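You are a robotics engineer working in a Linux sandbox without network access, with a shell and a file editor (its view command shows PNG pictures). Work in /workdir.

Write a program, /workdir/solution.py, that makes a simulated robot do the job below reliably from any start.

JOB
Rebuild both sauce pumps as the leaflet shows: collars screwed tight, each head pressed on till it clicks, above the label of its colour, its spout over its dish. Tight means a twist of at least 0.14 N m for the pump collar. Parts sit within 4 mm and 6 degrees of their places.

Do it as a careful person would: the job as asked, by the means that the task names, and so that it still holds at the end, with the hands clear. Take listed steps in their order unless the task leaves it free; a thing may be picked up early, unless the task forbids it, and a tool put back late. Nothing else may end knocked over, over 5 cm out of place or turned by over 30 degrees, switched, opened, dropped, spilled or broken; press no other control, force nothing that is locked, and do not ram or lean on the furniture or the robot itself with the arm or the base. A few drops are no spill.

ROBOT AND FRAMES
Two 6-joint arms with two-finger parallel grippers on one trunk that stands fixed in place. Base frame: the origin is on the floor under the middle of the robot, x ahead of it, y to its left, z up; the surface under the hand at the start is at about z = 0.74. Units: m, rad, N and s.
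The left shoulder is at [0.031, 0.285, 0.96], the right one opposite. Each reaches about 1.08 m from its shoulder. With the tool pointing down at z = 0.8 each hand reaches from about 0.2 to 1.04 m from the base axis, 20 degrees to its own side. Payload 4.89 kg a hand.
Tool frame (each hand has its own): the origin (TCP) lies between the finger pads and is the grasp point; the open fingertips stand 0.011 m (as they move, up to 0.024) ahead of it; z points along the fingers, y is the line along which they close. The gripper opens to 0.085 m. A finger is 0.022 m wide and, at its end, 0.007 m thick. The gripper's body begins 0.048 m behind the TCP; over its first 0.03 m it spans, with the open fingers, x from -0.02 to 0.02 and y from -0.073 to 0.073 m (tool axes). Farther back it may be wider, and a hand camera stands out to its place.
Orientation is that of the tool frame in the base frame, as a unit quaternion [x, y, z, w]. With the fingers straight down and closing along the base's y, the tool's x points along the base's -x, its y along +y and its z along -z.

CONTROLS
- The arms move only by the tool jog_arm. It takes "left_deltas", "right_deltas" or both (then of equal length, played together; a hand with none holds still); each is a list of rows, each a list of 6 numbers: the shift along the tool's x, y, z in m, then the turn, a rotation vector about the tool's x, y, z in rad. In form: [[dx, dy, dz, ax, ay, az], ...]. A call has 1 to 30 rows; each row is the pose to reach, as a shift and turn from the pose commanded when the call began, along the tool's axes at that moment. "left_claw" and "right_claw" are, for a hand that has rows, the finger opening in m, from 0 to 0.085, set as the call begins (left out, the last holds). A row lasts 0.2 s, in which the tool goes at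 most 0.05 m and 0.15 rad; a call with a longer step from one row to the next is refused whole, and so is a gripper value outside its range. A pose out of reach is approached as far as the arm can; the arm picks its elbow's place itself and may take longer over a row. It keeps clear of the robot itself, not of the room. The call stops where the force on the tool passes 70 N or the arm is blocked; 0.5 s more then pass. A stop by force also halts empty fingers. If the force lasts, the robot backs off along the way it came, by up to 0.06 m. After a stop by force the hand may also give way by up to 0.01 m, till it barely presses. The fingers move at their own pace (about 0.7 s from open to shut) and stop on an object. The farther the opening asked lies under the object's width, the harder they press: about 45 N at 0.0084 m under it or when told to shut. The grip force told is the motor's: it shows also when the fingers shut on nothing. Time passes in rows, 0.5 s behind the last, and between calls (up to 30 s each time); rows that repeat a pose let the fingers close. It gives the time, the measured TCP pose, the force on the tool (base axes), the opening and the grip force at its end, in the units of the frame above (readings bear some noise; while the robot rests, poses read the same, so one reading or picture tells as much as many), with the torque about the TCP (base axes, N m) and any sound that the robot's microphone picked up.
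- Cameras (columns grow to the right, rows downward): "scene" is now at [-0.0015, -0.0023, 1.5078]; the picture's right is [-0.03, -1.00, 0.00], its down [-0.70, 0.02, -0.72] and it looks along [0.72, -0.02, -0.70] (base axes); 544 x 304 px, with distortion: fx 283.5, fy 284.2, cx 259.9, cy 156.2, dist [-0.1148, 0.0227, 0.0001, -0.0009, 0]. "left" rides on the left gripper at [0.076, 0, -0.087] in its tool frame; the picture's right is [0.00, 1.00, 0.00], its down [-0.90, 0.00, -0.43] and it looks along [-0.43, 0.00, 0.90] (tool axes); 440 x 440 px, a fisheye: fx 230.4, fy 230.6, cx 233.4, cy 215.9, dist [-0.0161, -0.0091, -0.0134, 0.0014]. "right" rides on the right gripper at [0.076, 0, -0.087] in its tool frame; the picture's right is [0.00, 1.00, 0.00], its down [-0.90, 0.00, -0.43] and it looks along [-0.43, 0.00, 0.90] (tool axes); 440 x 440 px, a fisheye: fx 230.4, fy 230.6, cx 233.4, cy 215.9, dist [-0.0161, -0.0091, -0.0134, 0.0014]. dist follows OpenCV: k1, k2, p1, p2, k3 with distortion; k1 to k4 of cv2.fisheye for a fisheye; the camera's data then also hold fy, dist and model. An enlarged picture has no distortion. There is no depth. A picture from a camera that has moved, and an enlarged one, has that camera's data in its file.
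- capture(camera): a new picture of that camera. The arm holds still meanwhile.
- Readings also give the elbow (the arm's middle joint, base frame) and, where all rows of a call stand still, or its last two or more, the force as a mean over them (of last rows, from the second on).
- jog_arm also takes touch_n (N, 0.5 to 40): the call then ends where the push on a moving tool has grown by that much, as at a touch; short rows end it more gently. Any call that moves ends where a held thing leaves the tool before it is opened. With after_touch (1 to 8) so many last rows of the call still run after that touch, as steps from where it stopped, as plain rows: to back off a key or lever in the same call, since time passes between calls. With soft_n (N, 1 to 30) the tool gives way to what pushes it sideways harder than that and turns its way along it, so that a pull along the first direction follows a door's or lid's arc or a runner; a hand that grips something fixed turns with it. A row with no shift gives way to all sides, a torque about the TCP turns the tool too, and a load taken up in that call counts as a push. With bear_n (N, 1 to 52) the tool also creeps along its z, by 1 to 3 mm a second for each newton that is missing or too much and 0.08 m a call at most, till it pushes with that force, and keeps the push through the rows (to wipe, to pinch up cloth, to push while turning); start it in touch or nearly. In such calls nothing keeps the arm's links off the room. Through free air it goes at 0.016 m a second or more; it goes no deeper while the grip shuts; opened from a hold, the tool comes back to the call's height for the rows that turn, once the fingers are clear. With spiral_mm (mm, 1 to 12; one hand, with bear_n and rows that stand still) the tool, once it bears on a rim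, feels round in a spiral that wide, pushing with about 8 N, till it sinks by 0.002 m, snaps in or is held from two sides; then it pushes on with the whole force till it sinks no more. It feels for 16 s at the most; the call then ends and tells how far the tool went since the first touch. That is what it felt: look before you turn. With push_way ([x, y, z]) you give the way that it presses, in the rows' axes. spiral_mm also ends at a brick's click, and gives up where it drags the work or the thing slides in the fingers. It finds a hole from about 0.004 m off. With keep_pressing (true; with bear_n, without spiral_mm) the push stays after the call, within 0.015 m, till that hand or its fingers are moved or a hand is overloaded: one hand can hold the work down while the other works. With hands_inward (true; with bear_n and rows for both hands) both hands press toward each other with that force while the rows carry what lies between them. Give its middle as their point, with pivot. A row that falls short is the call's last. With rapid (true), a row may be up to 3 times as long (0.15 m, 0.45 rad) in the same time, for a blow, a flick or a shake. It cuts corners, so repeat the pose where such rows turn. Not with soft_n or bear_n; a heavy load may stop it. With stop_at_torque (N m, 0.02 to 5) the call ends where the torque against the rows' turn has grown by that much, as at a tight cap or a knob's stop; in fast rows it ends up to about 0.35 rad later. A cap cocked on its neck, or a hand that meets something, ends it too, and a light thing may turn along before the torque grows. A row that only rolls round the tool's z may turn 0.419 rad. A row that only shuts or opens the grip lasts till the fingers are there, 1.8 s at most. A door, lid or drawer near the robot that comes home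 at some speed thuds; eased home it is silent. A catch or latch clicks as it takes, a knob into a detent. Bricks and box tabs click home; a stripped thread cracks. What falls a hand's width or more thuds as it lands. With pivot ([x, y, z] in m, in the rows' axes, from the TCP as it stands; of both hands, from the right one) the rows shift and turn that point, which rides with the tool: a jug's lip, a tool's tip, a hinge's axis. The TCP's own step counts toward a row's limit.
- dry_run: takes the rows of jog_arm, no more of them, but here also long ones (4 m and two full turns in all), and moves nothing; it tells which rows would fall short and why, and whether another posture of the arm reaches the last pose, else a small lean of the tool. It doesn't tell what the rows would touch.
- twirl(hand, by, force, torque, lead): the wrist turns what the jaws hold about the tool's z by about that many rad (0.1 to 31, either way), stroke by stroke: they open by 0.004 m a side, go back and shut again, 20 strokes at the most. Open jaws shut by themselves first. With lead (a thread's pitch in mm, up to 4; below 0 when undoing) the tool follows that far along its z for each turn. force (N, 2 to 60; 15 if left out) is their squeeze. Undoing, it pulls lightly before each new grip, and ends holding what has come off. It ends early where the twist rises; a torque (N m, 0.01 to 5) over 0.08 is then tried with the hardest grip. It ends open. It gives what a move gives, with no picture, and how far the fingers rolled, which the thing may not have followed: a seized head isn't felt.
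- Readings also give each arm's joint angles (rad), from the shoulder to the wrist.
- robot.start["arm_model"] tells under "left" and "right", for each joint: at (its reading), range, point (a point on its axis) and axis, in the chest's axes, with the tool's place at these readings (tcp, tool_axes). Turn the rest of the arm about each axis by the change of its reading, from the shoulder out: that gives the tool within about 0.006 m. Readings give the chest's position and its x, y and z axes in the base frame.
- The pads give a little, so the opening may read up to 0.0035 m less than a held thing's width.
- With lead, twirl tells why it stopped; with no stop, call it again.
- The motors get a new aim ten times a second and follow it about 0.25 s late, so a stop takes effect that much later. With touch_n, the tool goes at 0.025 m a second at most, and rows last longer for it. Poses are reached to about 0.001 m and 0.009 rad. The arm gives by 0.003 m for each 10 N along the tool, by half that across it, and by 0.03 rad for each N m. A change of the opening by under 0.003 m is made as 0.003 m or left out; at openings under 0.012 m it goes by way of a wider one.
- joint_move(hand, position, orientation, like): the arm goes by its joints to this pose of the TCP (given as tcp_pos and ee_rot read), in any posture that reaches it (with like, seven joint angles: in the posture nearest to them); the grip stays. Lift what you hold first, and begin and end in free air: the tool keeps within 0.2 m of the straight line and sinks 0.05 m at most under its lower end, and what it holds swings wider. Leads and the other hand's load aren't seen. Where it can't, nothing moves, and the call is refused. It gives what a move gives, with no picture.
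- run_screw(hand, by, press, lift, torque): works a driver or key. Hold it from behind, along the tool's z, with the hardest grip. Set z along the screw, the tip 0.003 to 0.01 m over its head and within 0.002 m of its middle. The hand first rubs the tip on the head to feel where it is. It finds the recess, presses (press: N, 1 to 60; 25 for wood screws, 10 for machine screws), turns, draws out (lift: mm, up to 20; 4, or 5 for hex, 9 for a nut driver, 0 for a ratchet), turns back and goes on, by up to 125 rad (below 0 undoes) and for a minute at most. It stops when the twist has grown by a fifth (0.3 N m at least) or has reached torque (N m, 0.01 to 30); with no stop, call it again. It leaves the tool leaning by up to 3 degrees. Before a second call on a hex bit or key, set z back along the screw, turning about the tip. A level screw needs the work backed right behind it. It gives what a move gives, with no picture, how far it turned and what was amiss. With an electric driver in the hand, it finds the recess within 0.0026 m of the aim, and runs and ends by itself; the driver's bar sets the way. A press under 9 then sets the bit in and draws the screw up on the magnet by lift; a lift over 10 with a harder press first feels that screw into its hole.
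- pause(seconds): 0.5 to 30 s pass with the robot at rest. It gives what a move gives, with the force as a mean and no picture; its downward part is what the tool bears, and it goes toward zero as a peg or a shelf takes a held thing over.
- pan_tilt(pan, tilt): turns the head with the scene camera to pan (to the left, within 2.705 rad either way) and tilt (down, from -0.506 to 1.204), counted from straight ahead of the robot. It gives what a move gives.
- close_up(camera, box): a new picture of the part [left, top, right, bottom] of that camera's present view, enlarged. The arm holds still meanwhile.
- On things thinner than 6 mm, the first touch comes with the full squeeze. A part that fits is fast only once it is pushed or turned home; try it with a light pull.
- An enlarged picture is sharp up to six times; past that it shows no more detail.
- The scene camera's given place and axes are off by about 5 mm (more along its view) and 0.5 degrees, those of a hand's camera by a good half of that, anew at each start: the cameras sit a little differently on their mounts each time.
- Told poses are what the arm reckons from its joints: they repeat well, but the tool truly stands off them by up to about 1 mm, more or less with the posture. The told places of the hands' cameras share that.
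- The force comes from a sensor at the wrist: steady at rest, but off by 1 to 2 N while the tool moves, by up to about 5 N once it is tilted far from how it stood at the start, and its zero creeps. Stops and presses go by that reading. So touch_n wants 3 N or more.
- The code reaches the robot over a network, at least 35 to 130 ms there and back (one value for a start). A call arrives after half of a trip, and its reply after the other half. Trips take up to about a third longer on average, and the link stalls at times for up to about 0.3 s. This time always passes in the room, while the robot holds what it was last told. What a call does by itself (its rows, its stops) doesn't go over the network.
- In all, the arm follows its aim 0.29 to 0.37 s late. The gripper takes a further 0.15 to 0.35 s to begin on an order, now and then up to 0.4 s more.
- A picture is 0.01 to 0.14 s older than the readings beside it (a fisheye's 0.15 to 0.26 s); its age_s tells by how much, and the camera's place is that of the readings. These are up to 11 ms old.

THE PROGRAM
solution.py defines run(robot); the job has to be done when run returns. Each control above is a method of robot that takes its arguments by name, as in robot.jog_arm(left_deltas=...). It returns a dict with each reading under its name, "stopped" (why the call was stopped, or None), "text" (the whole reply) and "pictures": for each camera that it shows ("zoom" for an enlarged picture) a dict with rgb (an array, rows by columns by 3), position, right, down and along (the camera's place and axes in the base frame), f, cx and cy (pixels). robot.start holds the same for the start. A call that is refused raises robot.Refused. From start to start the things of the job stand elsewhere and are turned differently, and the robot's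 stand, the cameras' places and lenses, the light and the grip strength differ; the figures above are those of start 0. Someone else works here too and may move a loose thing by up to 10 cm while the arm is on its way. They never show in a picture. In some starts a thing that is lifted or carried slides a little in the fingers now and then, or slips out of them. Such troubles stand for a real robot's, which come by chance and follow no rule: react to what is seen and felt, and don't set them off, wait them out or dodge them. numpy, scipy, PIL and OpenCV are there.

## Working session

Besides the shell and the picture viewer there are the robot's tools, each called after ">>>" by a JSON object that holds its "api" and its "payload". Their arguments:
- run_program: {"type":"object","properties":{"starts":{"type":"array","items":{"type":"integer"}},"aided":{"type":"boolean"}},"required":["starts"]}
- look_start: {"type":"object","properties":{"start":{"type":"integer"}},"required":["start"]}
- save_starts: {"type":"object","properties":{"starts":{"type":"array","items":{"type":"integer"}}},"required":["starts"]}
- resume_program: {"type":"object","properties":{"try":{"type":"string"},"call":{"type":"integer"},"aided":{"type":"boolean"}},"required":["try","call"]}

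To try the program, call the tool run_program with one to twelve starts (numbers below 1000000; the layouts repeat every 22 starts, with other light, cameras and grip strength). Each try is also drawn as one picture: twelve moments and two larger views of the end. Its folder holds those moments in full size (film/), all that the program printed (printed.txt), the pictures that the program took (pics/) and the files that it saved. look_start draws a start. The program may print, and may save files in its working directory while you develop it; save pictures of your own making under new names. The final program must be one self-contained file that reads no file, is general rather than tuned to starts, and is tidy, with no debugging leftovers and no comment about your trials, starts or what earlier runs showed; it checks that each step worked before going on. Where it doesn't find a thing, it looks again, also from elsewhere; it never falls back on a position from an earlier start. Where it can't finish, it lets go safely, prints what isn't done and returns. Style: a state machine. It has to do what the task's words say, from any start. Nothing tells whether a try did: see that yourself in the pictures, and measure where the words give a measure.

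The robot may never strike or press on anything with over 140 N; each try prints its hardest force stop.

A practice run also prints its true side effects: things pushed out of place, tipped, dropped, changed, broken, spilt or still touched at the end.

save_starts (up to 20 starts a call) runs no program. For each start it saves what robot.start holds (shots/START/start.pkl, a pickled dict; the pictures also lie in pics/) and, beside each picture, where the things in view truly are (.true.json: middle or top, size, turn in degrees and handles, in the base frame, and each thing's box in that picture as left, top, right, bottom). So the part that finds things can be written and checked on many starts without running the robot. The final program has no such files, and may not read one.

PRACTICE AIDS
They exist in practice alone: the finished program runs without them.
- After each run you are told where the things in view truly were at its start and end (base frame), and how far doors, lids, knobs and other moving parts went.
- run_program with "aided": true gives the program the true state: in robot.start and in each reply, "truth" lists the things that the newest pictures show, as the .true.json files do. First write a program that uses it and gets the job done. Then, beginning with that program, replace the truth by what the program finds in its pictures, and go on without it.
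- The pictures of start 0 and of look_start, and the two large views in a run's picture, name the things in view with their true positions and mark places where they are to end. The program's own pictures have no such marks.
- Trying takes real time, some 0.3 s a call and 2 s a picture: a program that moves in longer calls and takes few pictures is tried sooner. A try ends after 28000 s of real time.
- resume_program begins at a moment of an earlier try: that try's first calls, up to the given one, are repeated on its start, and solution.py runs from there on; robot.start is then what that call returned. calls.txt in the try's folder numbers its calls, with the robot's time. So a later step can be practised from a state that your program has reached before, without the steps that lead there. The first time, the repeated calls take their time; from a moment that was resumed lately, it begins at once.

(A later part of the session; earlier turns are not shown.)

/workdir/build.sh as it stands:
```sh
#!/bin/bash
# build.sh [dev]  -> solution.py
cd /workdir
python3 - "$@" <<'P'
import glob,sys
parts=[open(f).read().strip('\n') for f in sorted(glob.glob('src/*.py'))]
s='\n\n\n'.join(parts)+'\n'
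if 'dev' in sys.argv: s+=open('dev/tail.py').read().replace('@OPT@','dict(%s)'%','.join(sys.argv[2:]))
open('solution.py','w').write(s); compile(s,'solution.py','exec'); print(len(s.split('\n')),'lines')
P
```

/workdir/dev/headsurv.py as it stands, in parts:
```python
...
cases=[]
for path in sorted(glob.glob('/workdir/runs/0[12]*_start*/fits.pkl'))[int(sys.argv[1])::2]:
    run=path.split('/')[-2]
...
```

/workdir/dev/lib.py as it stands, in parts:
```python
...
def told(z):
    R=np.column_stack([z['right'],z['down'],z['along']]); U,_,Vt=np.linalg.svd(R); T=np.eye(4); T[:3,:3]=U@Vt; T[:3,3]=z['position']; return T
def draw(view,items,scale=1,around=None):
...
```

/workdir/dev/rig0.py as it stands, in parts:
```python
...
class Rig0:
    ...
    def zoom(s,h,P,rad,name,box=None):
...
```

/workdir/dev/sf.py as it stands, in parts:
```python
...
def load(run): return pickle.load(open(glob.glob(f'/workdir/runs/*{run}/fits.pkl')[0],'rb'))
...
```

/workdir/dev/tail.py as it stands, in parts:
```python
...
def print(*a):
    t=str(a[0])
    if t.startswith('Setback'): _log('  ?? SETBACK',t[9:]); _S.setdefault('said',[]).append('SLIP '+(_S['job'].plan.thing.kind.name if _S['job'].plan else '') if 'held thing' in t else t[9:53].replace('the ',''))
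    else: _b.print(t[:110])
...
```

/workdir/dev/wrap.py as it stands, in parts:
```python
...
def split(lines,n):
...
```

View /workdir/pics/m.png

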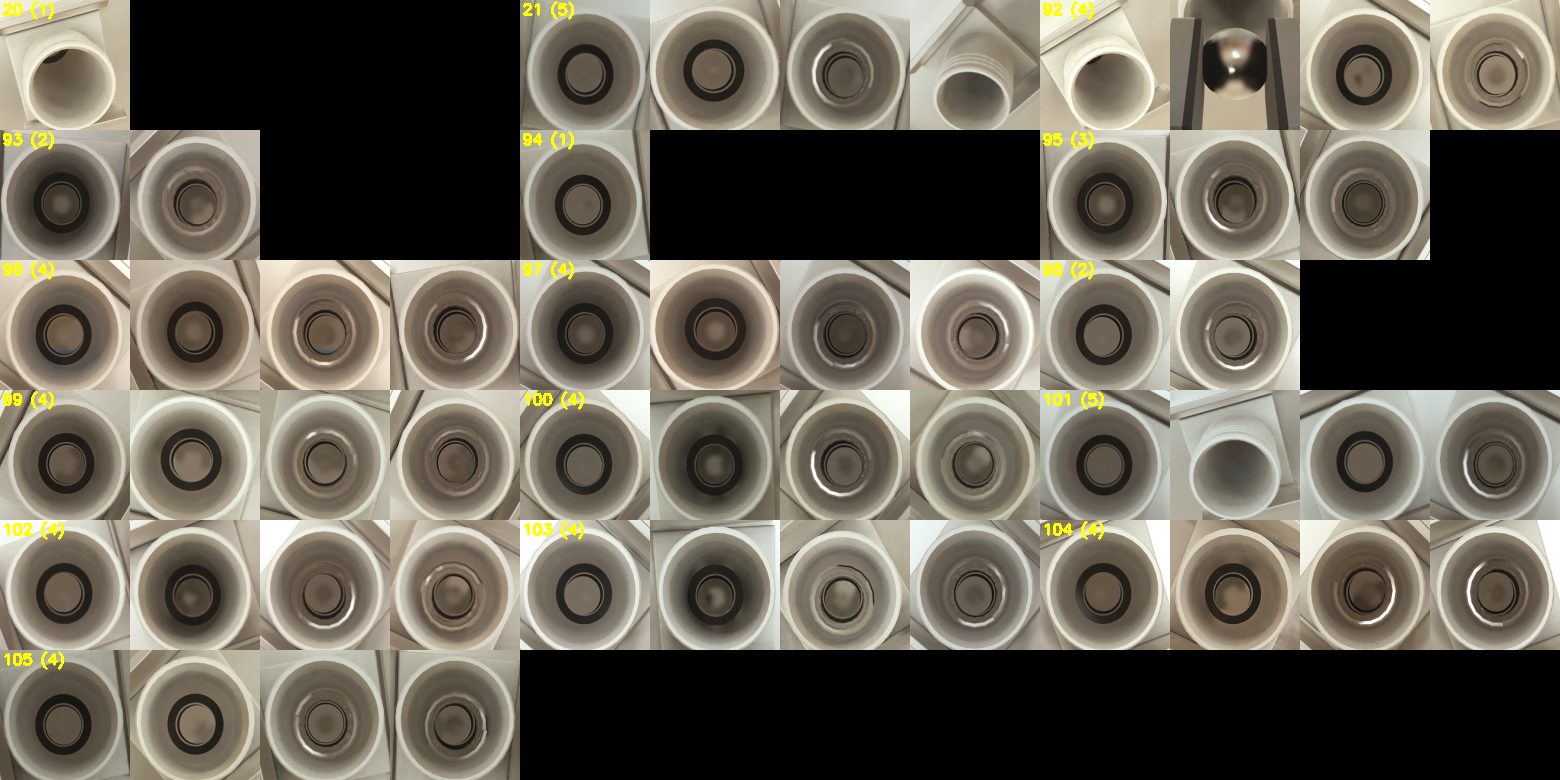

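View /workdir/pics/m2.png

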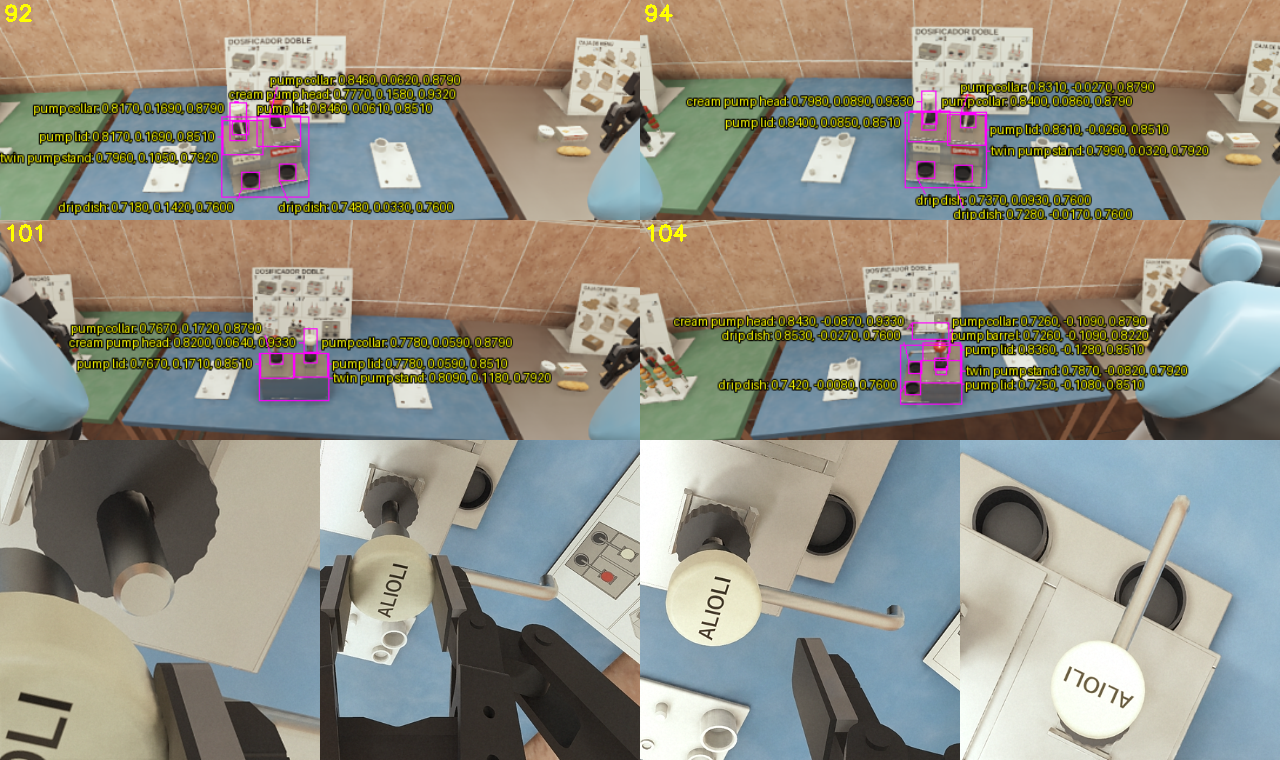

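```bash
cd /workdir && cat > dev/bores.py <<'E'
"""bores.py GLOB...: the program's own views straight down the barrels, and its last view of the red head"""
import glob,cv2,json,sys,numpy as np
rows=[]
for d in sorted([d for g in sys.argv[1:] for d in glob.glob('/workdir/runs/'+g)],key=lambda d:int(d.split('start')[1])):
    ims=[]; red=np.zeros((130,130,3),np.uint8)
    for j in sorted(glob.glob(d+'/pics/*zoom.json')):
        c=json.load(open(j)); im=cv2.imread(j[:-4]+'png')
        ray=np.array(c['along'])+np.array(c['right'])*(220-c['cx'])/c['f']+np.array(c['down'])*(220-c['cy'])/c['f']
        if abs(c['position'][2]-1.013)<.03 and c['f']>900 and np.hypot(*ray[:2])<.06*-ray[2]:
            ims.append(cv2.resize(im[70:370,70:370],(130,130),interpolation=cv2.INTER_AREA))
        b,g,r=im.astype(int).transpose(2,0,1)
        if ((r>2*g)&(r>120))[40:400,40:400].mean()>.03: red=cv2.resize(im,(130,130),interpolation=cv2.INTER_AREA)
    n=len(ims); ims=(ims+[np.zeros((130,130,3),np.uint8)]*4)[:4]; r=np.hstack(ims+[red]); cv2.putText(r,'%s (%d)'%(d.split('start')[1],n),(2,14),0,.5,(0,255,255),2); rows.append(r)
rows+=[rows[0]*0]*(-len(rows)%2)
cv2.imwrite('/workdir/pics/m.png',np.vstack([np.hstack(rows[i:i+2]) for i in range(0,len(rows),2)]))
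E
python dev/bores.py 026_start20 026_start21 '026_start9[2345]' 027_start98 '027_start10[14]'
```

```text
(no output)
```

View /workdir/pics/m.png

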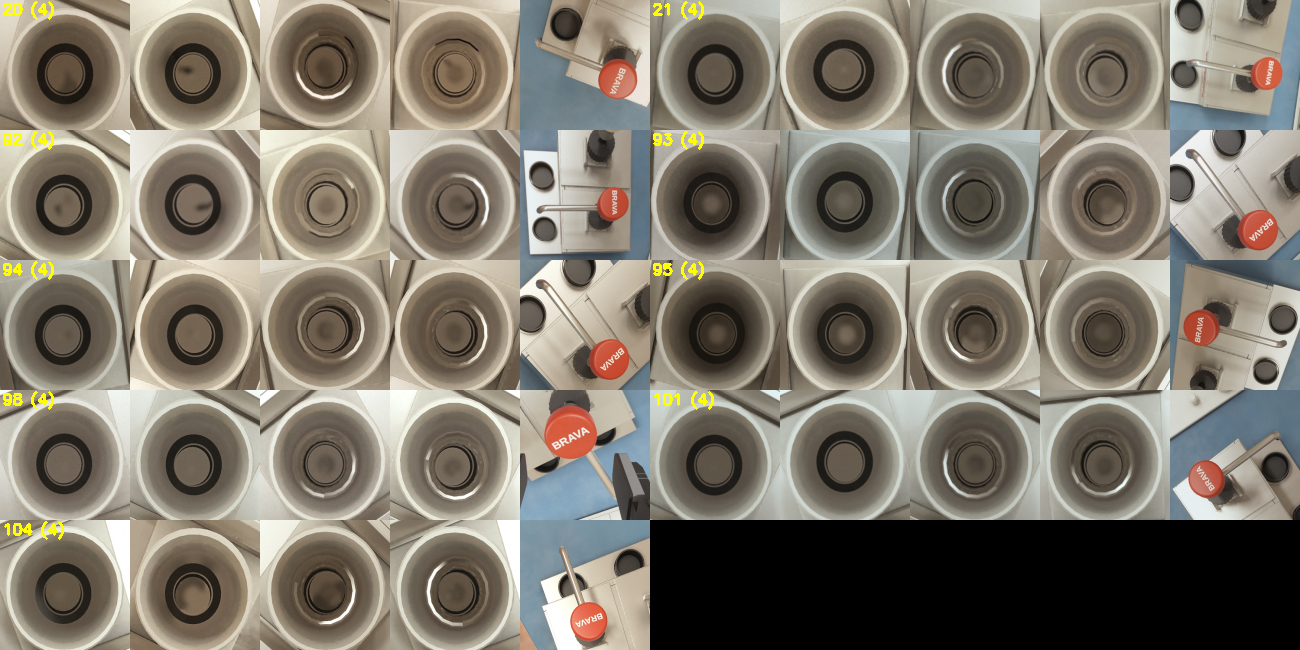

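```bash
cd /workdir && for r in 026_start21 026_start92 026_start95 026_start97 027_start98 027_start99; do echo "$r: pause calls: $(grep -n pause runs/$r/calls.txt | tr '\n' ';')"; done; echo; for s in runs/02[1-5]_start*; do p=$(grep -c "^PRESS" $s/log.txt); n=$(grep -c "heard.*snap" $s/log.txt); echo -n "$(basename $s | cut -c1-3,10-):$p/$n "; done; echo; ls runs/026_start95/pics | grep png | sed -n '100,104p'; python - <<'E'
import glob,cv2,numpy as np
rows=[]
for r in ('026_start95','027_start98','026_start97','026_start21'):
    calls=[l.split() for l in open(f'/workdir/runs/{r}/calls.txt')]
    k=[int(c[0]) for c in calls if c[-1]=='pause'][0]
    n=sum(c[-1]=='close_up' for c in calls[:k]); p=sorted(glob.glob(f'/workdir/runs/{r}/pics/*zoom.png'))
    print(r,' '.join(f'{c[1]}:{c[-1][:3]}' for c in calls[max(0,k-12):k+4]),len(p),sum(c[-1]=='close_up' for c in calls))
    ims=[cv2.resize(cv2.imread(f),(300,300),interpolation=cv2.INTER_AREA) for f in p[n-3:n+2]]; row=np.hstack(ims); cv2.putText(row,r,(4,18),0,.6,(0,255,255),2); rows.append(row)
cv2.imwrite('/workdir/pics/m.png',np.vstack(rows))
E
```

```text
026_start21: pause calls: 
026_start92: pause calls: 55:55 72.8 s pause;
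026_start95: pause calls: 365:365 870.2 s pause;
026_start97: pause calls: 228:228 495.8 s pause;
027_start98: pause calls: 41:41 47.2 s pause;
027_start99: pause calls: 125:125 214.4 s pause;

02150:2/2 02151:2/2 02152:2/2 02153:2/2 02154:2/2 02155:2/1 02156:2/2 02157:2/2 02258:2/2 02259:2/2 02260:0/0 02261:2/2 02262:2/2 02263:2/2 02266:2/2 02267:2/2 02368:2/2 02369:2/2 02370:2/2 02371:1/1 02372:2/2 02373:2/2 02374:0/0 02375:2/2 02476:0/0 02477:0/0 02478:2/2 02479:0/0 02480:2/2 02481:2/2 02482:2/2 02483:2/2 02584:4/2 02585:4/2 02588:4/2 02589:4/2 02590:4/2 02591:4/2 
286_zoom.png
289_zoom.png
292_zoom.png
295_zoom.png
298_zoom.png
026_start95 777.0:jog 777.1:clo 780.4:jog 856.2:twi 857.7:jog 857.8:clo 860.1:jog 863.6:jog 863.7:clo 867.1:jog 868.6:jog 870.2:pau 871.8:jog 873.3:jog 877.0:jog 879.8:jog 159 159
027_start98 16.9:clo 17.0:clo 18.7:jog 18.8:clo 18.9:clo 34.7:jog 37.8:jog 40.6:jog 40.7:clo 44.1:jog 45.6:jog 47.2:pau 49.0:jog 50.5:jog 54.7:jog 58.6:jog 155 155
026_start97 478.6:jog 480.6:jog 482.7:jog 484.7:jog 486.8:jog 488.7:jog 490.1:jog 491.4:jog 491.5:clo 492.9:jog 494.2:jog 495.8:pau 506.0:jog 506.1:clo 507.6:jog 509.6:jog 105 105Traceback (most recent call last):
  File "<stdin>", line 5, in <module>
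IndexError: list index out of range
```

View /workdir/pics/m.png

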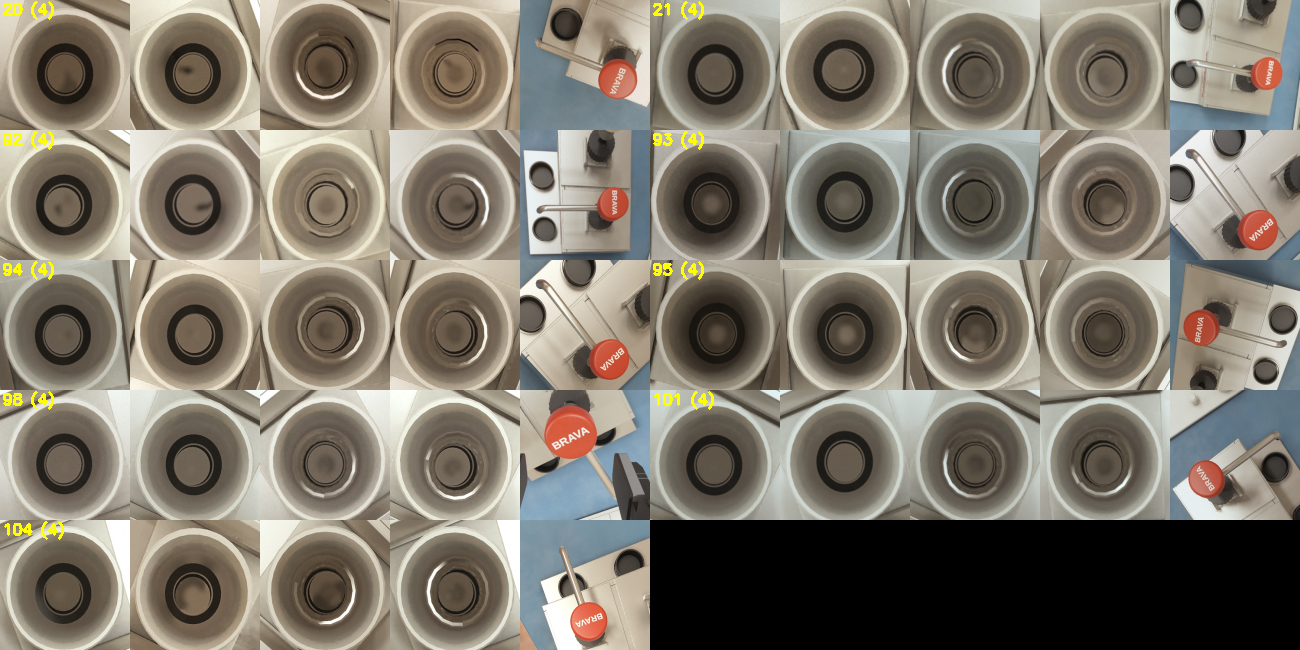

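```bash
cd /workdir && grep -B7 -A12 "^PRESS" runs/021_start55/log.txt | cut -c1-190 | grep -v "fit" | head -50; python - <<'E'
import glob,cv2,numpy as np
rows=[]
for r in ('026_start95','027_start98','026_start97'):
    calls=[l.split() for l in open(f'/workdir/runs/{r}/calls.txt')]
    k=[int(c[0]) for c in calls if c[-1]=='pause'][0]
    n=sum(c[-1]=='close_up' for c in calls[:k]); p=sorted(glob.glob(f'/workdir/runs/{r}/pics/*zoom.png'))
    pick=p[n-2:n]+(p[n:n+2] if '97' in r else p[n+16:n+18])
    ims=[cv2.resize(cv2.imread(f),(330,330),interpolation=cv2.INTER_AREA) for f in pick]; row=np.hstack(ims); cv2.putText(row,r,(4,18),0,.6,(0,255,255),2); rows.append(row)
cv2.imwrite('/workdir/pics/m.png',np.vstack(rows))
E
```

```text
      #327 770s jog_a r n3  [841.4 -166.1 989.3] F [-0.5 0.3 -1.1] T [-0.03 -0.09 -0.02] w39.4/35  
INSERT 770s (real 751) 
      #329 772s jog_a r n6 {'touch_n': 6.0} [841.1 -166.4 971.1] F [-0.6 0.4 0.2] T [-0.05 -0.10 0.02] w39.4/35 stopped in row 6 (right hand): the force on the tool changed 
PRESS 772s (real 756) 
      #330 774s jog_a r n6  [841.4 -165.8 968.8] F [-1.1 -0.1 14.0] T [-0.05 -0.03 0.01] w39.4/34  
      #331 776s jog_a r n6  [841.5 -165.8 964.5] F [-2.7 -0.4 22.2] T [-0.09 0.00 0.00] w39.4/36  
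      #332 777s jog_a r n2  [841.6 -165.7 964.5] F [-2.4 -0.3 21.1] T [-0.09 0.00 0.01] w39.4/35  
      #333 779s jog_a r n6  [841.7 -165.9 964.6] F [0.1 -0.1 3.8] T [0.02 -0.10 0.01] w39.4/35  
RELEASE 779s (real 775) 
      #334 780s jog_a r n1 {'right_claw': 0.052000000000000005} [841.7 -165.9 964.6] F [-0.4 0.0 -0.2] T [-0.01 -0.05 0.00] w52.0/0  
      #335 782s jog_a r n4  [840.7 -166.2 1013.1] F [0.4 0.3 -0.4] T [-0.06 0.06 0.00] w52.0/0  
INSPECT 782s (real 779) 
CHOOSE 782s (real 780) 
APPROACH 782s (real 780) cream head right pitch -10 at [707 84 742] -> cream head of the left pump [840 -53 917] cost 0.38
      #337 786s jog_a r n14  [698.5 80.2 843.8] F [-1.0 -0.5 0.0] T [0.05 -0.14 -0.01] w52.0/0  
--
      #344 803s jog_a r n3  [836.5 -53.6 989.4] F [-0.1 -0.6 -1.1] T [0.07 -0.04 0.04] w39.1/42  
INSERT 803s (real 801) 
      #346 806s jog_a r n6 {'touch_n': 6.0} [837.1 -52.6 972.5] F [-0.2 -0.4 -1.3] T [0.06 -0.03 0.03] w39.1/42 stopped in row 6 (right hand): the force on the tool changed 
PRESS 806s (real 807) 
      #347 808s jog_a r n6  [837.3 -52.2 972.2] F [-3.5 -0.4 14.5] T [-0.07 0.08 0.00] w39.1/42  
      #348 809s jog_a r n6  [837.5 -52.3 970.2] F [-4.7 -0.4 23.6] T [-0.03 0.19 0.00] w39.1/42  
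      #349 811s jog_a r n6  [837.2 -52.3 969.1] F [-5.9 -0.9 36.0] T [-0.11 0.19 0.01] w39.1/42  
      #350 813s jog_a r n5  [838.7 -52.6 964.3] F [-4.8 -1.6 38.3] T [-0.09 0.03 0.02] w39.1/43  ['heard: snap']
      #351 815s jog_a r n6  [838.9 -52.8 964.4] F [-3.0 -0.9 23.7] T [0.04 -0.03 0.04] w39.1/42  
      #352 817s jog_a r n7  [838.3 -52.6 964.6] F [0.9 -0.5 3.7] T [0.05 -0.19 0.03] w39.1/43  
RELEASE 817s (real 843) 
      #353 819s jog_a r n1 {'right_claw': 0.052000000000000005} [838.2 -52.5 964.6] F [-0.2 -0.4 -0.3] T [0.04 -0.02 0.03] w51.7/0  
      #354 821s jog_a r n4  [830.0 -48.8 1011.3] F [-0.9 -1.0 -0.6] T [0.11 -0.12 0.03] w51.7/0  
INSPECT 821s (real 849) 
CHOOSE 821s (real 849) 
```

View /workdir/pics/m.png

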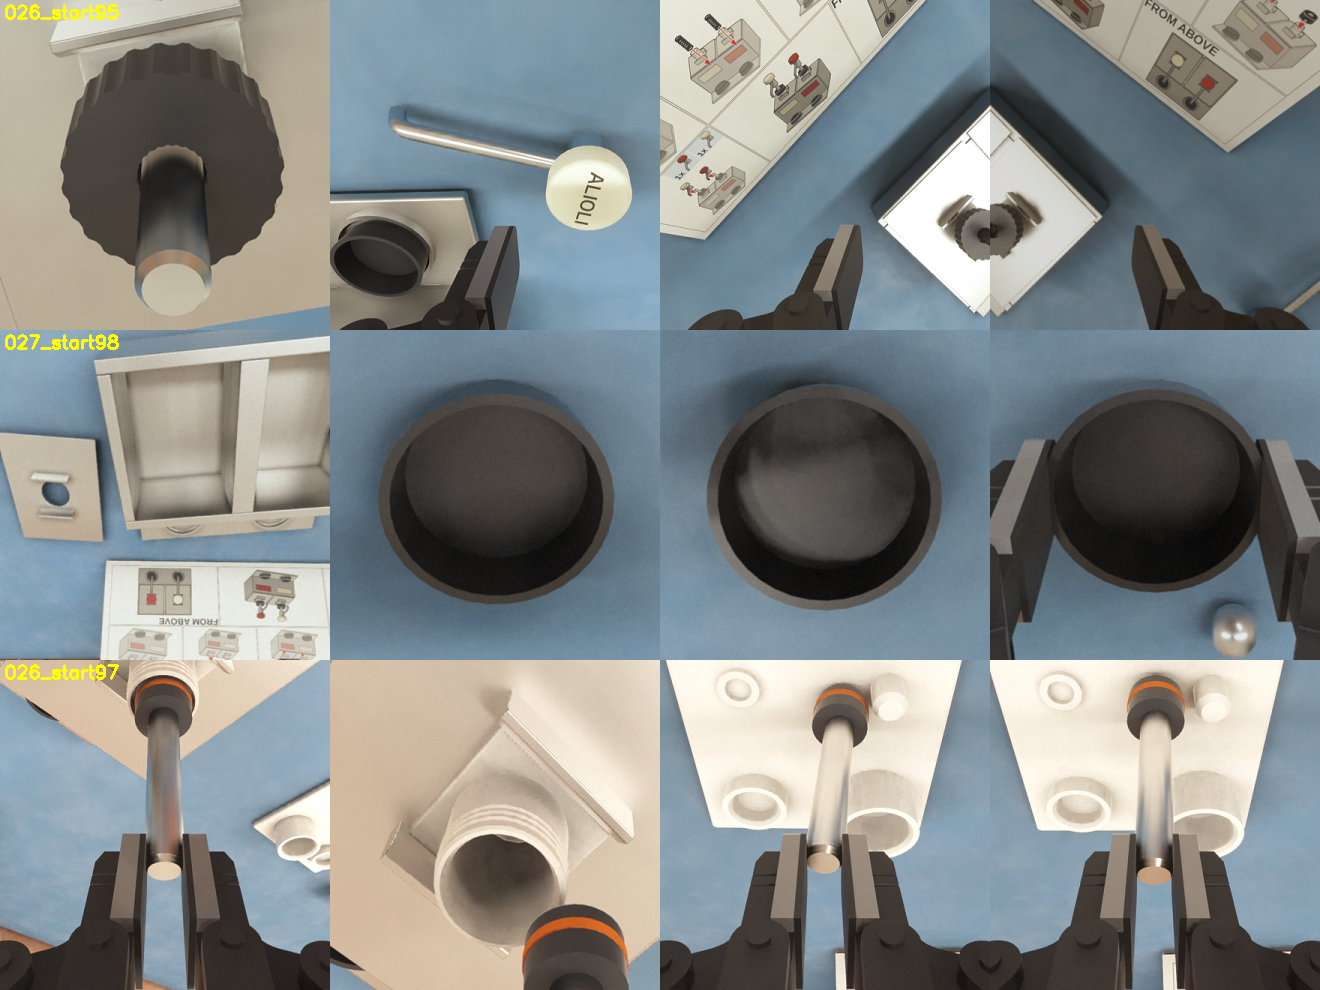

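```bash
cd /workdir && ./build.sh dev
```

```text
2379 lines
```

>>> {"api": "run_program", "payload": {"starts": [97,21,43,65,42,95], "aided": true}}

```text
start 97: the program ran to its end; ended at 1017 s after 401 calls; force stops 0; side effects: none; picture: runs/028_start97/film.png
truly, at the start (base frame, m): twin pump stand middle [0.82, 0.14, 0.792], turned 90.0 degrees; pump lid middle [0.754, 0.361, 0.753], turned 58.0 degrees; pump barrel middle [0.759, 0.519, 0.809], turned 81.0 degrees; pump spring middle [0.644, 0.517, 0.765], turned 56.0 degrees; pump piston middle [0.672, 0.622, 0.784], turned -135.0 degrees; drip dish middle [0.729, -0.046, 0.748], turned -104.0 degrees; pump lid middle [0.845, -0.072, 0.753], turned 97.0 degrees; pump barrel middle [0.983, -0.132, 0.801], turned 57.0 degrees; valve ball middle [0.824, -0.327, 0.748], turned 41.0 degrees; pump spring middle [0.973, 0.069, 0.765], turned -159.0 degrees; pump piston middle [0.795, -0.197, 0.792], turned 95.0 degrees; drip dish middle [0.635, 0.029, 0.748], turned -125.0 degrees; pump collar middle [0.622, 0.359, 0.748], turned -3.0 degrees; cream pump head middle [0.865, 0.656, 0.763], turned -137.0 degrees; pump collar middle [0.799, -0.349, 0.748], turned 177.0 degrees; red pump head middle [0.681, -0.172, 0.771], turned -25.0 degrees
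truly, at the end (base frame, m): twin pump stand middle [0.82, 0.14, 0.792], turned 90.0 degrees; pump lid middle [0.784, 0.084, 0.851], turned 89.0 degrees; pump barrel middle [0.784, 0.083, 0.822], turned -90.0 degrees; pump spring middle [0.784, 0.084, 0.81], turned 67.0 degrees; pump piston middle [0.784, 0.084, 0.879], turned -149.0 degrees; drip dish middle [0.886, 0.085, 0.76], turned -148.0 degrees; pump lid middle [0.783, 0.196, 0.851], turned -91.0 degrees; pump barrel middle [0.784, 0.197, 0.822], turned 89.0 degrees; valve ball middle [0.784, 0.197, 0.775], turned 129.0 degrees; pump spring middle [0.783, 0.197, 0.81], turned -37.0 degrees; pump piston middle [0.784, 0.197, 0.879], turned 150.0 degrees; drip dish middle [0.886, 0.196, 0.76], turned -125.0 degrees; pump collar middle [0.784, 0.083, 0.879], turned -143.0 degrees; cream pump head middle [0.826, 0.084, 0.933], turned 90.0 degrees; pump collar middle [0.784, 0.197, 0.879], turned 58.0 degrees; red pump head middle [0.826, 0.196, 0.933], turned 90.0 degrees
Both pumps are rebuilt.
SLIP lid; SLIP barrel
sim 1017 s, real 1314 s, 401 calls, 140 pics

start 21: the program ran to its end; ended at 1708 s after 861 calls; force stops 0; side effects: none; picture: runs/028_start21/film.png
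truly, at the start (base frame, m): twin pump stand middle [0.902, 0.14, 0.792], turned -99.0 degrees; pump lid middle [0.732, 0.379, 0.753], turned -71.0 degrees; pump barrel middle [0.739, 0.491, 0.809], turned 41.0 degrees; valve ball middle [0.74, 0.15, 0.748], turned -55.0 degrees; pump spring middle [0.917, 0.373, 0.765], turned 179.0 degrees; pump piston middle [0.605, 0.315, 0.784], turned 163.0 degrees; drip dish middle [0.614, 0.232, 0.748], turned 36.0 degrees; pump lid middle [0.891, -0.079, 0.753], turned -171.0 degrees; pump barrel middle [0.627, -0.26, 0.801], turned 161.0 degrees; valve ball middle [0.781, -0.304, 0.748], turned 54.0 degrees; pump spring middle [0.659, -0.318, 0.765], turned 126.0 degrees; pump piston middle [0.627, -0.099, 0.785], turned -111.0 degrees; drip dish middle [0.722, 0.082, 0.748], turned 28.0 degrees; pump collar middle [1.011, 0.514, 0.748], turned 165.0 degrees; cream pump head middle [1.007, 0.564, 0.769], turned 5.0 degrees; pump collar middle [0.681, -0.038, 0.748], turned 27.0 degrees
truly, at the end (base frame, m): twin pump stand middle [0.839, 0.17, 0.792], turned -99.0 degrees; pump lid middle [0.885, 0.22, 0.851], turned -101.0 degrees; pump barrel middle [0.885, 0.219, 0.822], turned -10.0 degrees; pump spring middle [0.867, 0.109, 0.81], turned 169.0 degrees; pump piston middle [0.867, 0.109, 0.879], turned 150.0 degrees; drip dish middle [0.765, 0.127, 0.76], turned 9.0 degrees; pump lid middle [0.866, 0.109, 0.851], turned 79.0 degrees; pump barrel middle [0.866, 0.109, 0.822], turned -100.0 degrees; valve ball middle [0.867, 0.108, 0.775], turned -65.0 degrees; pump spring middle [0.885, 0.218, 0.81], turned -158.0 degrees; pump piston middle [0.884, 0.219, 0.879], turned -132.0 degrees; drip dish middle [0.783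, 0.236, 0.76], turned 18.0 degrees; pump collar middle [0.866, 0.109, 0.879], turned 20.0 degrees; cream pump head middle [0.843, 0.227, 0.933], turned -101.0 degrees; pump collar middle [0.885, 0.219, 0.879], turned -72.0 degrees; red pump head middle [0.825, 0.115, 0.933], turned -99.0 degrees
Both pumps are rebuilt.
there is no way to fit collar of rig; ROOM:SURVEY x10
sim 1708 s, real 2082 s, 861 calls, 375 pics

start 43: the program ran to its end; ended at 1127 s after 502 calls; force stops 0; side effects: none; picture: runs/028_start43/film.png
truly, at the start (base frame, m): twin pump stand middle [0.902, 0.14, 0.792], turned -99.0 degrees; pump lid middle [0.732, 0.379, 0.753], turned -71.0 degrees; pump barrel middle [0.739, 0.491, 0.809], turned 41.0 degrees; valve ball middle [0.74, 0.15, 0.748], turned -55.0 degrees; pump spring middle [0.917, 0.373, 0.765], turned 179.0 degrees; pump piston middle [0.605, 0.315, 0.784], turned 163.0 degrees; drip dish middle [0.614, 0.232, 0.748], turned 36.0 degrees; pump lid middle [0.891, -0.079, 0.753], turned -171.0 degrees; pump barrel middle [0.627, -0.26, 0.801], turned 161.0 degrees; valve ball middle [0.781, -0.304, 0.748], turned 54.0 degrees; pump spring middle [0.659, -0.318, 0.765], turned 126.0 degrees; pump piston middle [0.627, -0.099, 0.785], turned -111.0 degrees; drip dish middle [0.722, 0.082, 0.748], turned 28.0 degrees; pump collar middle [1.011, 0.514, 0.748], turned 165.0 degrees; cream pump head middle [1.007, 0.564, 0.769], turned 5.0 degrees; pump collar middle [0.681, -0.038, 0.748], turned 27.0 degrees
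truly, at the end (base frame, m): twin pump stand middle [0.848, 0.169, 0.792], turned -99.0 degrees; pump lid middle [0.893, 0.219, 0.851], turned -100.0 degrees; pump barrel middle [0.894, 0.219, 0.822], turned -9.0 degrees; pump spring middle [0.874, 0.109, 0.81], turned 136.0 degrees; pump piston middle [0.875, 0.109, 0.879], turned 151.0 degrees; drip dish middle [0.774, 0.125, 0.76], turned 11.0 degrees; pump lid middle [0.875, 0.108, 0.851], turned 80.0 degrees; pump barrel middle [0.875, 0.109, 0.822], turned -100.0 degrees; valve ball middle [0.876, 0.109, 0.775], turned -130.0 degrees; pump spring middle [0.893, 0.219, 0.81], turned -132.0 degrees; pump piston middle [0.893, 0.219, 0.879], turned -90.0 degrees; drip dish middle [0.792, 0.235, 0.76], turned 19.0 degrees; pump collar middle [0.875, 0.109, 0.879], turned -40.0 degrees; cream pump head middle [0.852, 0.225, 0.933], turned -99.0 degrees; pump collar middle [0.894, 0.219, 0.879], turned 169.0 degrees; red pump head middle [0.833, 0.116, 0.932], turned -99.0 degrees
Both pumps are rebuilt.
there is no way to fit collar of rig; ROOM:SURVEY
sim 1127 s, real 1442 s, 502 calls, 189 pics

start 65: the program ran to its end; ended at 1062 s after 494 calls; force stops 0; side effects: none; picture: runs/028_start65/film.png
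truly, at the start (base frame, m): twin pump stand middle [0.902, 0.14, 0.792], turned -99.0 degrees; pump lid middle [0.732, 0.379, 0.753], turned -71.0 degrees; pump barrel middle [0.739, 0.491, 0.809], turned 41.0 degrees; valve ball middle [0.74, 0.15, 0.748], turned -55.0 degrees; pump spring middle [0.917, 0.373, 0.765], turned 179.0 degrees; pump piston middle [0.605, 0.315, 0.784], turned 163.0 degrees; drip dish middle [0.614, 0.232, 0.748], turned 36.0 degrees; pump lid middle [0.891, -0.079, 0.753], turned -171.0 degrees; pump barrel middle [0.627, -0.26, 0.801], turned 161.0 degrees; valve ball middle [0.781, -0.304, 0.748], turned 54.0 degrees; pump spring middle [0.659, -0.318, 0.765], turned 126.0 degrees; pump piston middle [0.627, -0.099, 0.785], turned -111.0 degrees; drip dish middle [0.722, 0.082, 0.748], turned 28.0 degrees; pump collar middle [1.011, 0.514, 0.748], turned 165.0 degrees; cream pump head middle [1.007, 0.564, 0.769], turned 5.0 degrees; pump collar middle [0.681, -0.038, 0.748], turned 27.0 degrees
truly, at the end (base frame, m): twin pump stand middle [0.857, 0.197, 0.792], turned -99.0 degrees; pump lid middle [0.902, 0.247, 0.851], turned -100.0 degrees; pump barrel middle [0.902, 0.246, 0.822], turned -11.0 degrees; valve ball middle [0.902, 0.245, 0.775], turned -78.0 degrees; pump spring middle [0.884, 0.136, 0.81], turned 159.0 degrees; pump piston middle [0.884, 0.136, 0.879], turned 150.0 degrees; drip dish middle [0.783, 0.153, 0.76], turned 57.0 degrees; pump lid middle [0.884, 0.136, 0.851], turned 80.0 degrees; pump barrel middle [0.884, 0.137, 0.822], turned -100.0 degrees; valve ball middle [0.884, 0.136, 0.775], turned 70.0 degrees; pump spring middle [0.901, 0.247, 0.81], turned 106.0 degrees; pump piston middle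 [0.902, 0.245, 0.879], turned -95.0 degrees; drip dish middle [0.801, 0.262, 0.76], turned 20.0 degrees; pump collar middle [0.884, 0.137, 0.879], turned -23.0 degrees; cream pump head middle [0.86, 0.252, 0.933], turned -99.0 degrees; pump collar middle [0.902, 0.246, 0.879], turned -105.0 degrees
Both pumps are rebuilt.
stand is not where it was.; there is no way to fit collar of rig
sim 1062 s, real 1356 s, 494 calls, 188 pics

start 42: the program ran to its end; ended at 927 s after 398 calls; force stops 0; side effects: none; picture: runs/028_start42/film.png
truly, at the start (base frame, m): twin pump stand middle [0.841, -0.062, 0.792], turned 85.0 degrees; pump lid middle [0.826, 0.169, 0.753], turned 104.0 degrees; pump barrel middle [0.65, 0.247, 0.801], turned 114.0 degrees; valve ball middle [0.792, 0.295, 0.756], turned -157.0 degrees; pump spring middle [0.679, 0.035, 0.765], turned -84.0 degrees; pump piston middle [0.799, 0.401, 0.784], turned -75.0 degrees; drip dish middle [0.661, -0.059, 0.748], turned 164.0 degrees; pump lid middle [0.829, -0.283, 0.753], turned -98.0 degrees; pump barrel middle [0.697, -0.276, 0.801], turned -122.0 degrees; valve ball middle [0.849, -0.541, 0.748], turned 122.0 degrees; pump spring middle [0.671, -0.168, 0.765], turned -158.0 degrees; pump piston middle [0.95, -0.301, 0.785], turned 158.0 degrees; drip dish middle [0.601, -0.239, 0.748], turned 123.0 degrees; pump collar middle [0.67, 0.379, 0.748], turned 146.0 degrees; cream pump head middle [0.952, 0.195, 0.763], turned 14.0 degrees; pump collar middle [0.626, -0.347, 0.748], turned 65.0 degrees
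truly, at the end (base frame, m): twin pump stand middle [0.801, -0.123, 0.792], turned 85.0 degrees; pump lid middle [0.77, -0.064, 0.851], turned -97.0 degrees; pump barrel middle [0.771, -0.065, 0.822], turned 84.0 degrees; pump spring middle [0.77, -0.065, 0.81], turned -35.0 degrees; pump piston middle [0.77, -0.065, 0.879], turned -112.0 degrees; drip dish middle [0.873, -0.073, 0.76], turned 159.0 degrees; pump lid middle [0.759, -0.175, 0.851], turned -97.0 degrees; pump barrel middle [0.759, -0.175, 0.822], turned 173.0 degrees; valve ball middle [0.771, -0.064, 0.775], turned 146.0 degrees; pump spring middle [0.759, -0.176, 0.81], turned -125.0 degrees; pump piston middle [0.759, -0.175, 0.879], turned 164.0 degrees; drip dish middle [0.862, -0.185, 0.76], turned 101.0 degrees; pump collar middle [0.771, -0.065, 0.879], turned 5.0 degrees; cream pump head middle [0.802, -0.179, 0.931], turned 85.0 degrees; pump collar middle [0.759, -0.175, 0.879], turned -122.0 degrees; red pump head middle [0.812, -0.069, 0.933], turned 85.0 degrees
Both pumps are rebuilt.
dish is not in fingers.
sim 927 s, real 1205 s, 398 calls, 136 pics

start 95: the program ran to its end; ended at 945 s after 406 calls; force stops 0; side effects: none; picture: runs/028_start95/film.png
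truly, at the start (base frame, m): twin pump stand middle [0.816, -0.016, 0.792], turned -88.0 degrees; pump lid middle [0.94, 0.2, 0.753], turned 1.0 degrees; pump barrel middle [0.632, 0.181, 0.801], turned -83.0 degrees; pump spring middle [0.944, 0.333, 0.751], turned -116.0 degrees; pump piston middle [0.992, 0.37, 0.784], turned -123.0 degrees; drip dish middle [0.643, 0.063, 0.748], turned 43.0 degrees; pump lid middle [0.903, -0.219, 0.753], turned -104.0 degrees; pump barrel middle [0.654, -0.339, 0.801], turned -119.0 degrees; pump spring middle [0.606, -0.028, 0.765], turned -54.0 degrees; pump piston middle [0.658, -0.477, 0.785], turned 150.0 degrees; drip dish middle [0.662, -0.183, 0.748], turned -53.0 degrees; pump collar middle [0.757, 0.445, 0.748], turned -155.0 degrees; cream pump head middle [0.754, 0.428, 0.765], turned -54.0 degrees; pump collar middle [0.922, -0.4, 0.748], turned -97.0 degrees; red pump head middle [0.982, -0.322, 0.763], turned 91.0 degrees
truly, at the end (base frame, m): twin pump stand middle [0.807, -0.007, 0.792], turned -89.0 degrees; pump lid middle [0.842, 0.049, 0.851], turned -90.0 degrees; pump barrel middle [0.843, 0.049, 0.822], turned -90.0 degrees; pump spring middle [0.843, -0.062, 0.81], turned 31.0 degrees; pump piston middle [0.843, 0.049, 0.879], turned -136.0 degrees; drip dish middle [0.741, -0.064, 0.76], turned -121.0 degrees; pump lid middle [0.844, -0.063, 0.851], turned -90.0 degrees; pump barrel middle [0.844, -0.062, 0.822], turned -90.0 degrees; pump spring middle [0.842, 0.048, 0.81], turned -29.0 degrees; pump piston middle [0.844, -0.062, 0.879], turned 180.0 degrees; drip dish middle [0.74, 0.047, 0.76], turned 112.0 degrees; pump collar middle [0.843, 0.049, 0.879], turned -35.0 degrees; cream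 pump head middle [0.801, 0.049, 0.932], turned -89.0 degrees; pump collar middle [0.844, -0.062, 0.879], turned 39.0 degrees; red pump head middle [0.802, -0.062, 0.933], turned -90.0 degrees
Both pumps are rebuilt.

sim 945 s, real 1188 s, 406 calls, 139 pics
```

```bash
cd /workdir && ./build.sh && md5sum solution.py bak/solution_v1.py && wc -l solution.py src/*.py && ls runs | tail -12
```

```text
2255 lines
1821a9e5b9286bc39a7e467a0f8a8f7f  solution.py
1821a9e5b9286bc39a7e467a0f8a8f7f  bak/solution_v1.py
  2254 solution.py
   114 src/a_geom.py
   130 src/b_solids.py
    87 src/c_shapes.py
   111 src/c_zgripper.py
   146 src/d_vision.py
    73 src/e_kinds.py
   278 src/f_search.py
   583 src/g_plan.py
   115 src/h_rig.py
   599 src/i_job.py
  4490 total
027_start102
027_start103
027_start104
027_start105
027_start98
027_start99
028_start21
028_start42
028_start43
028_start65
028_start95
028_start97
```

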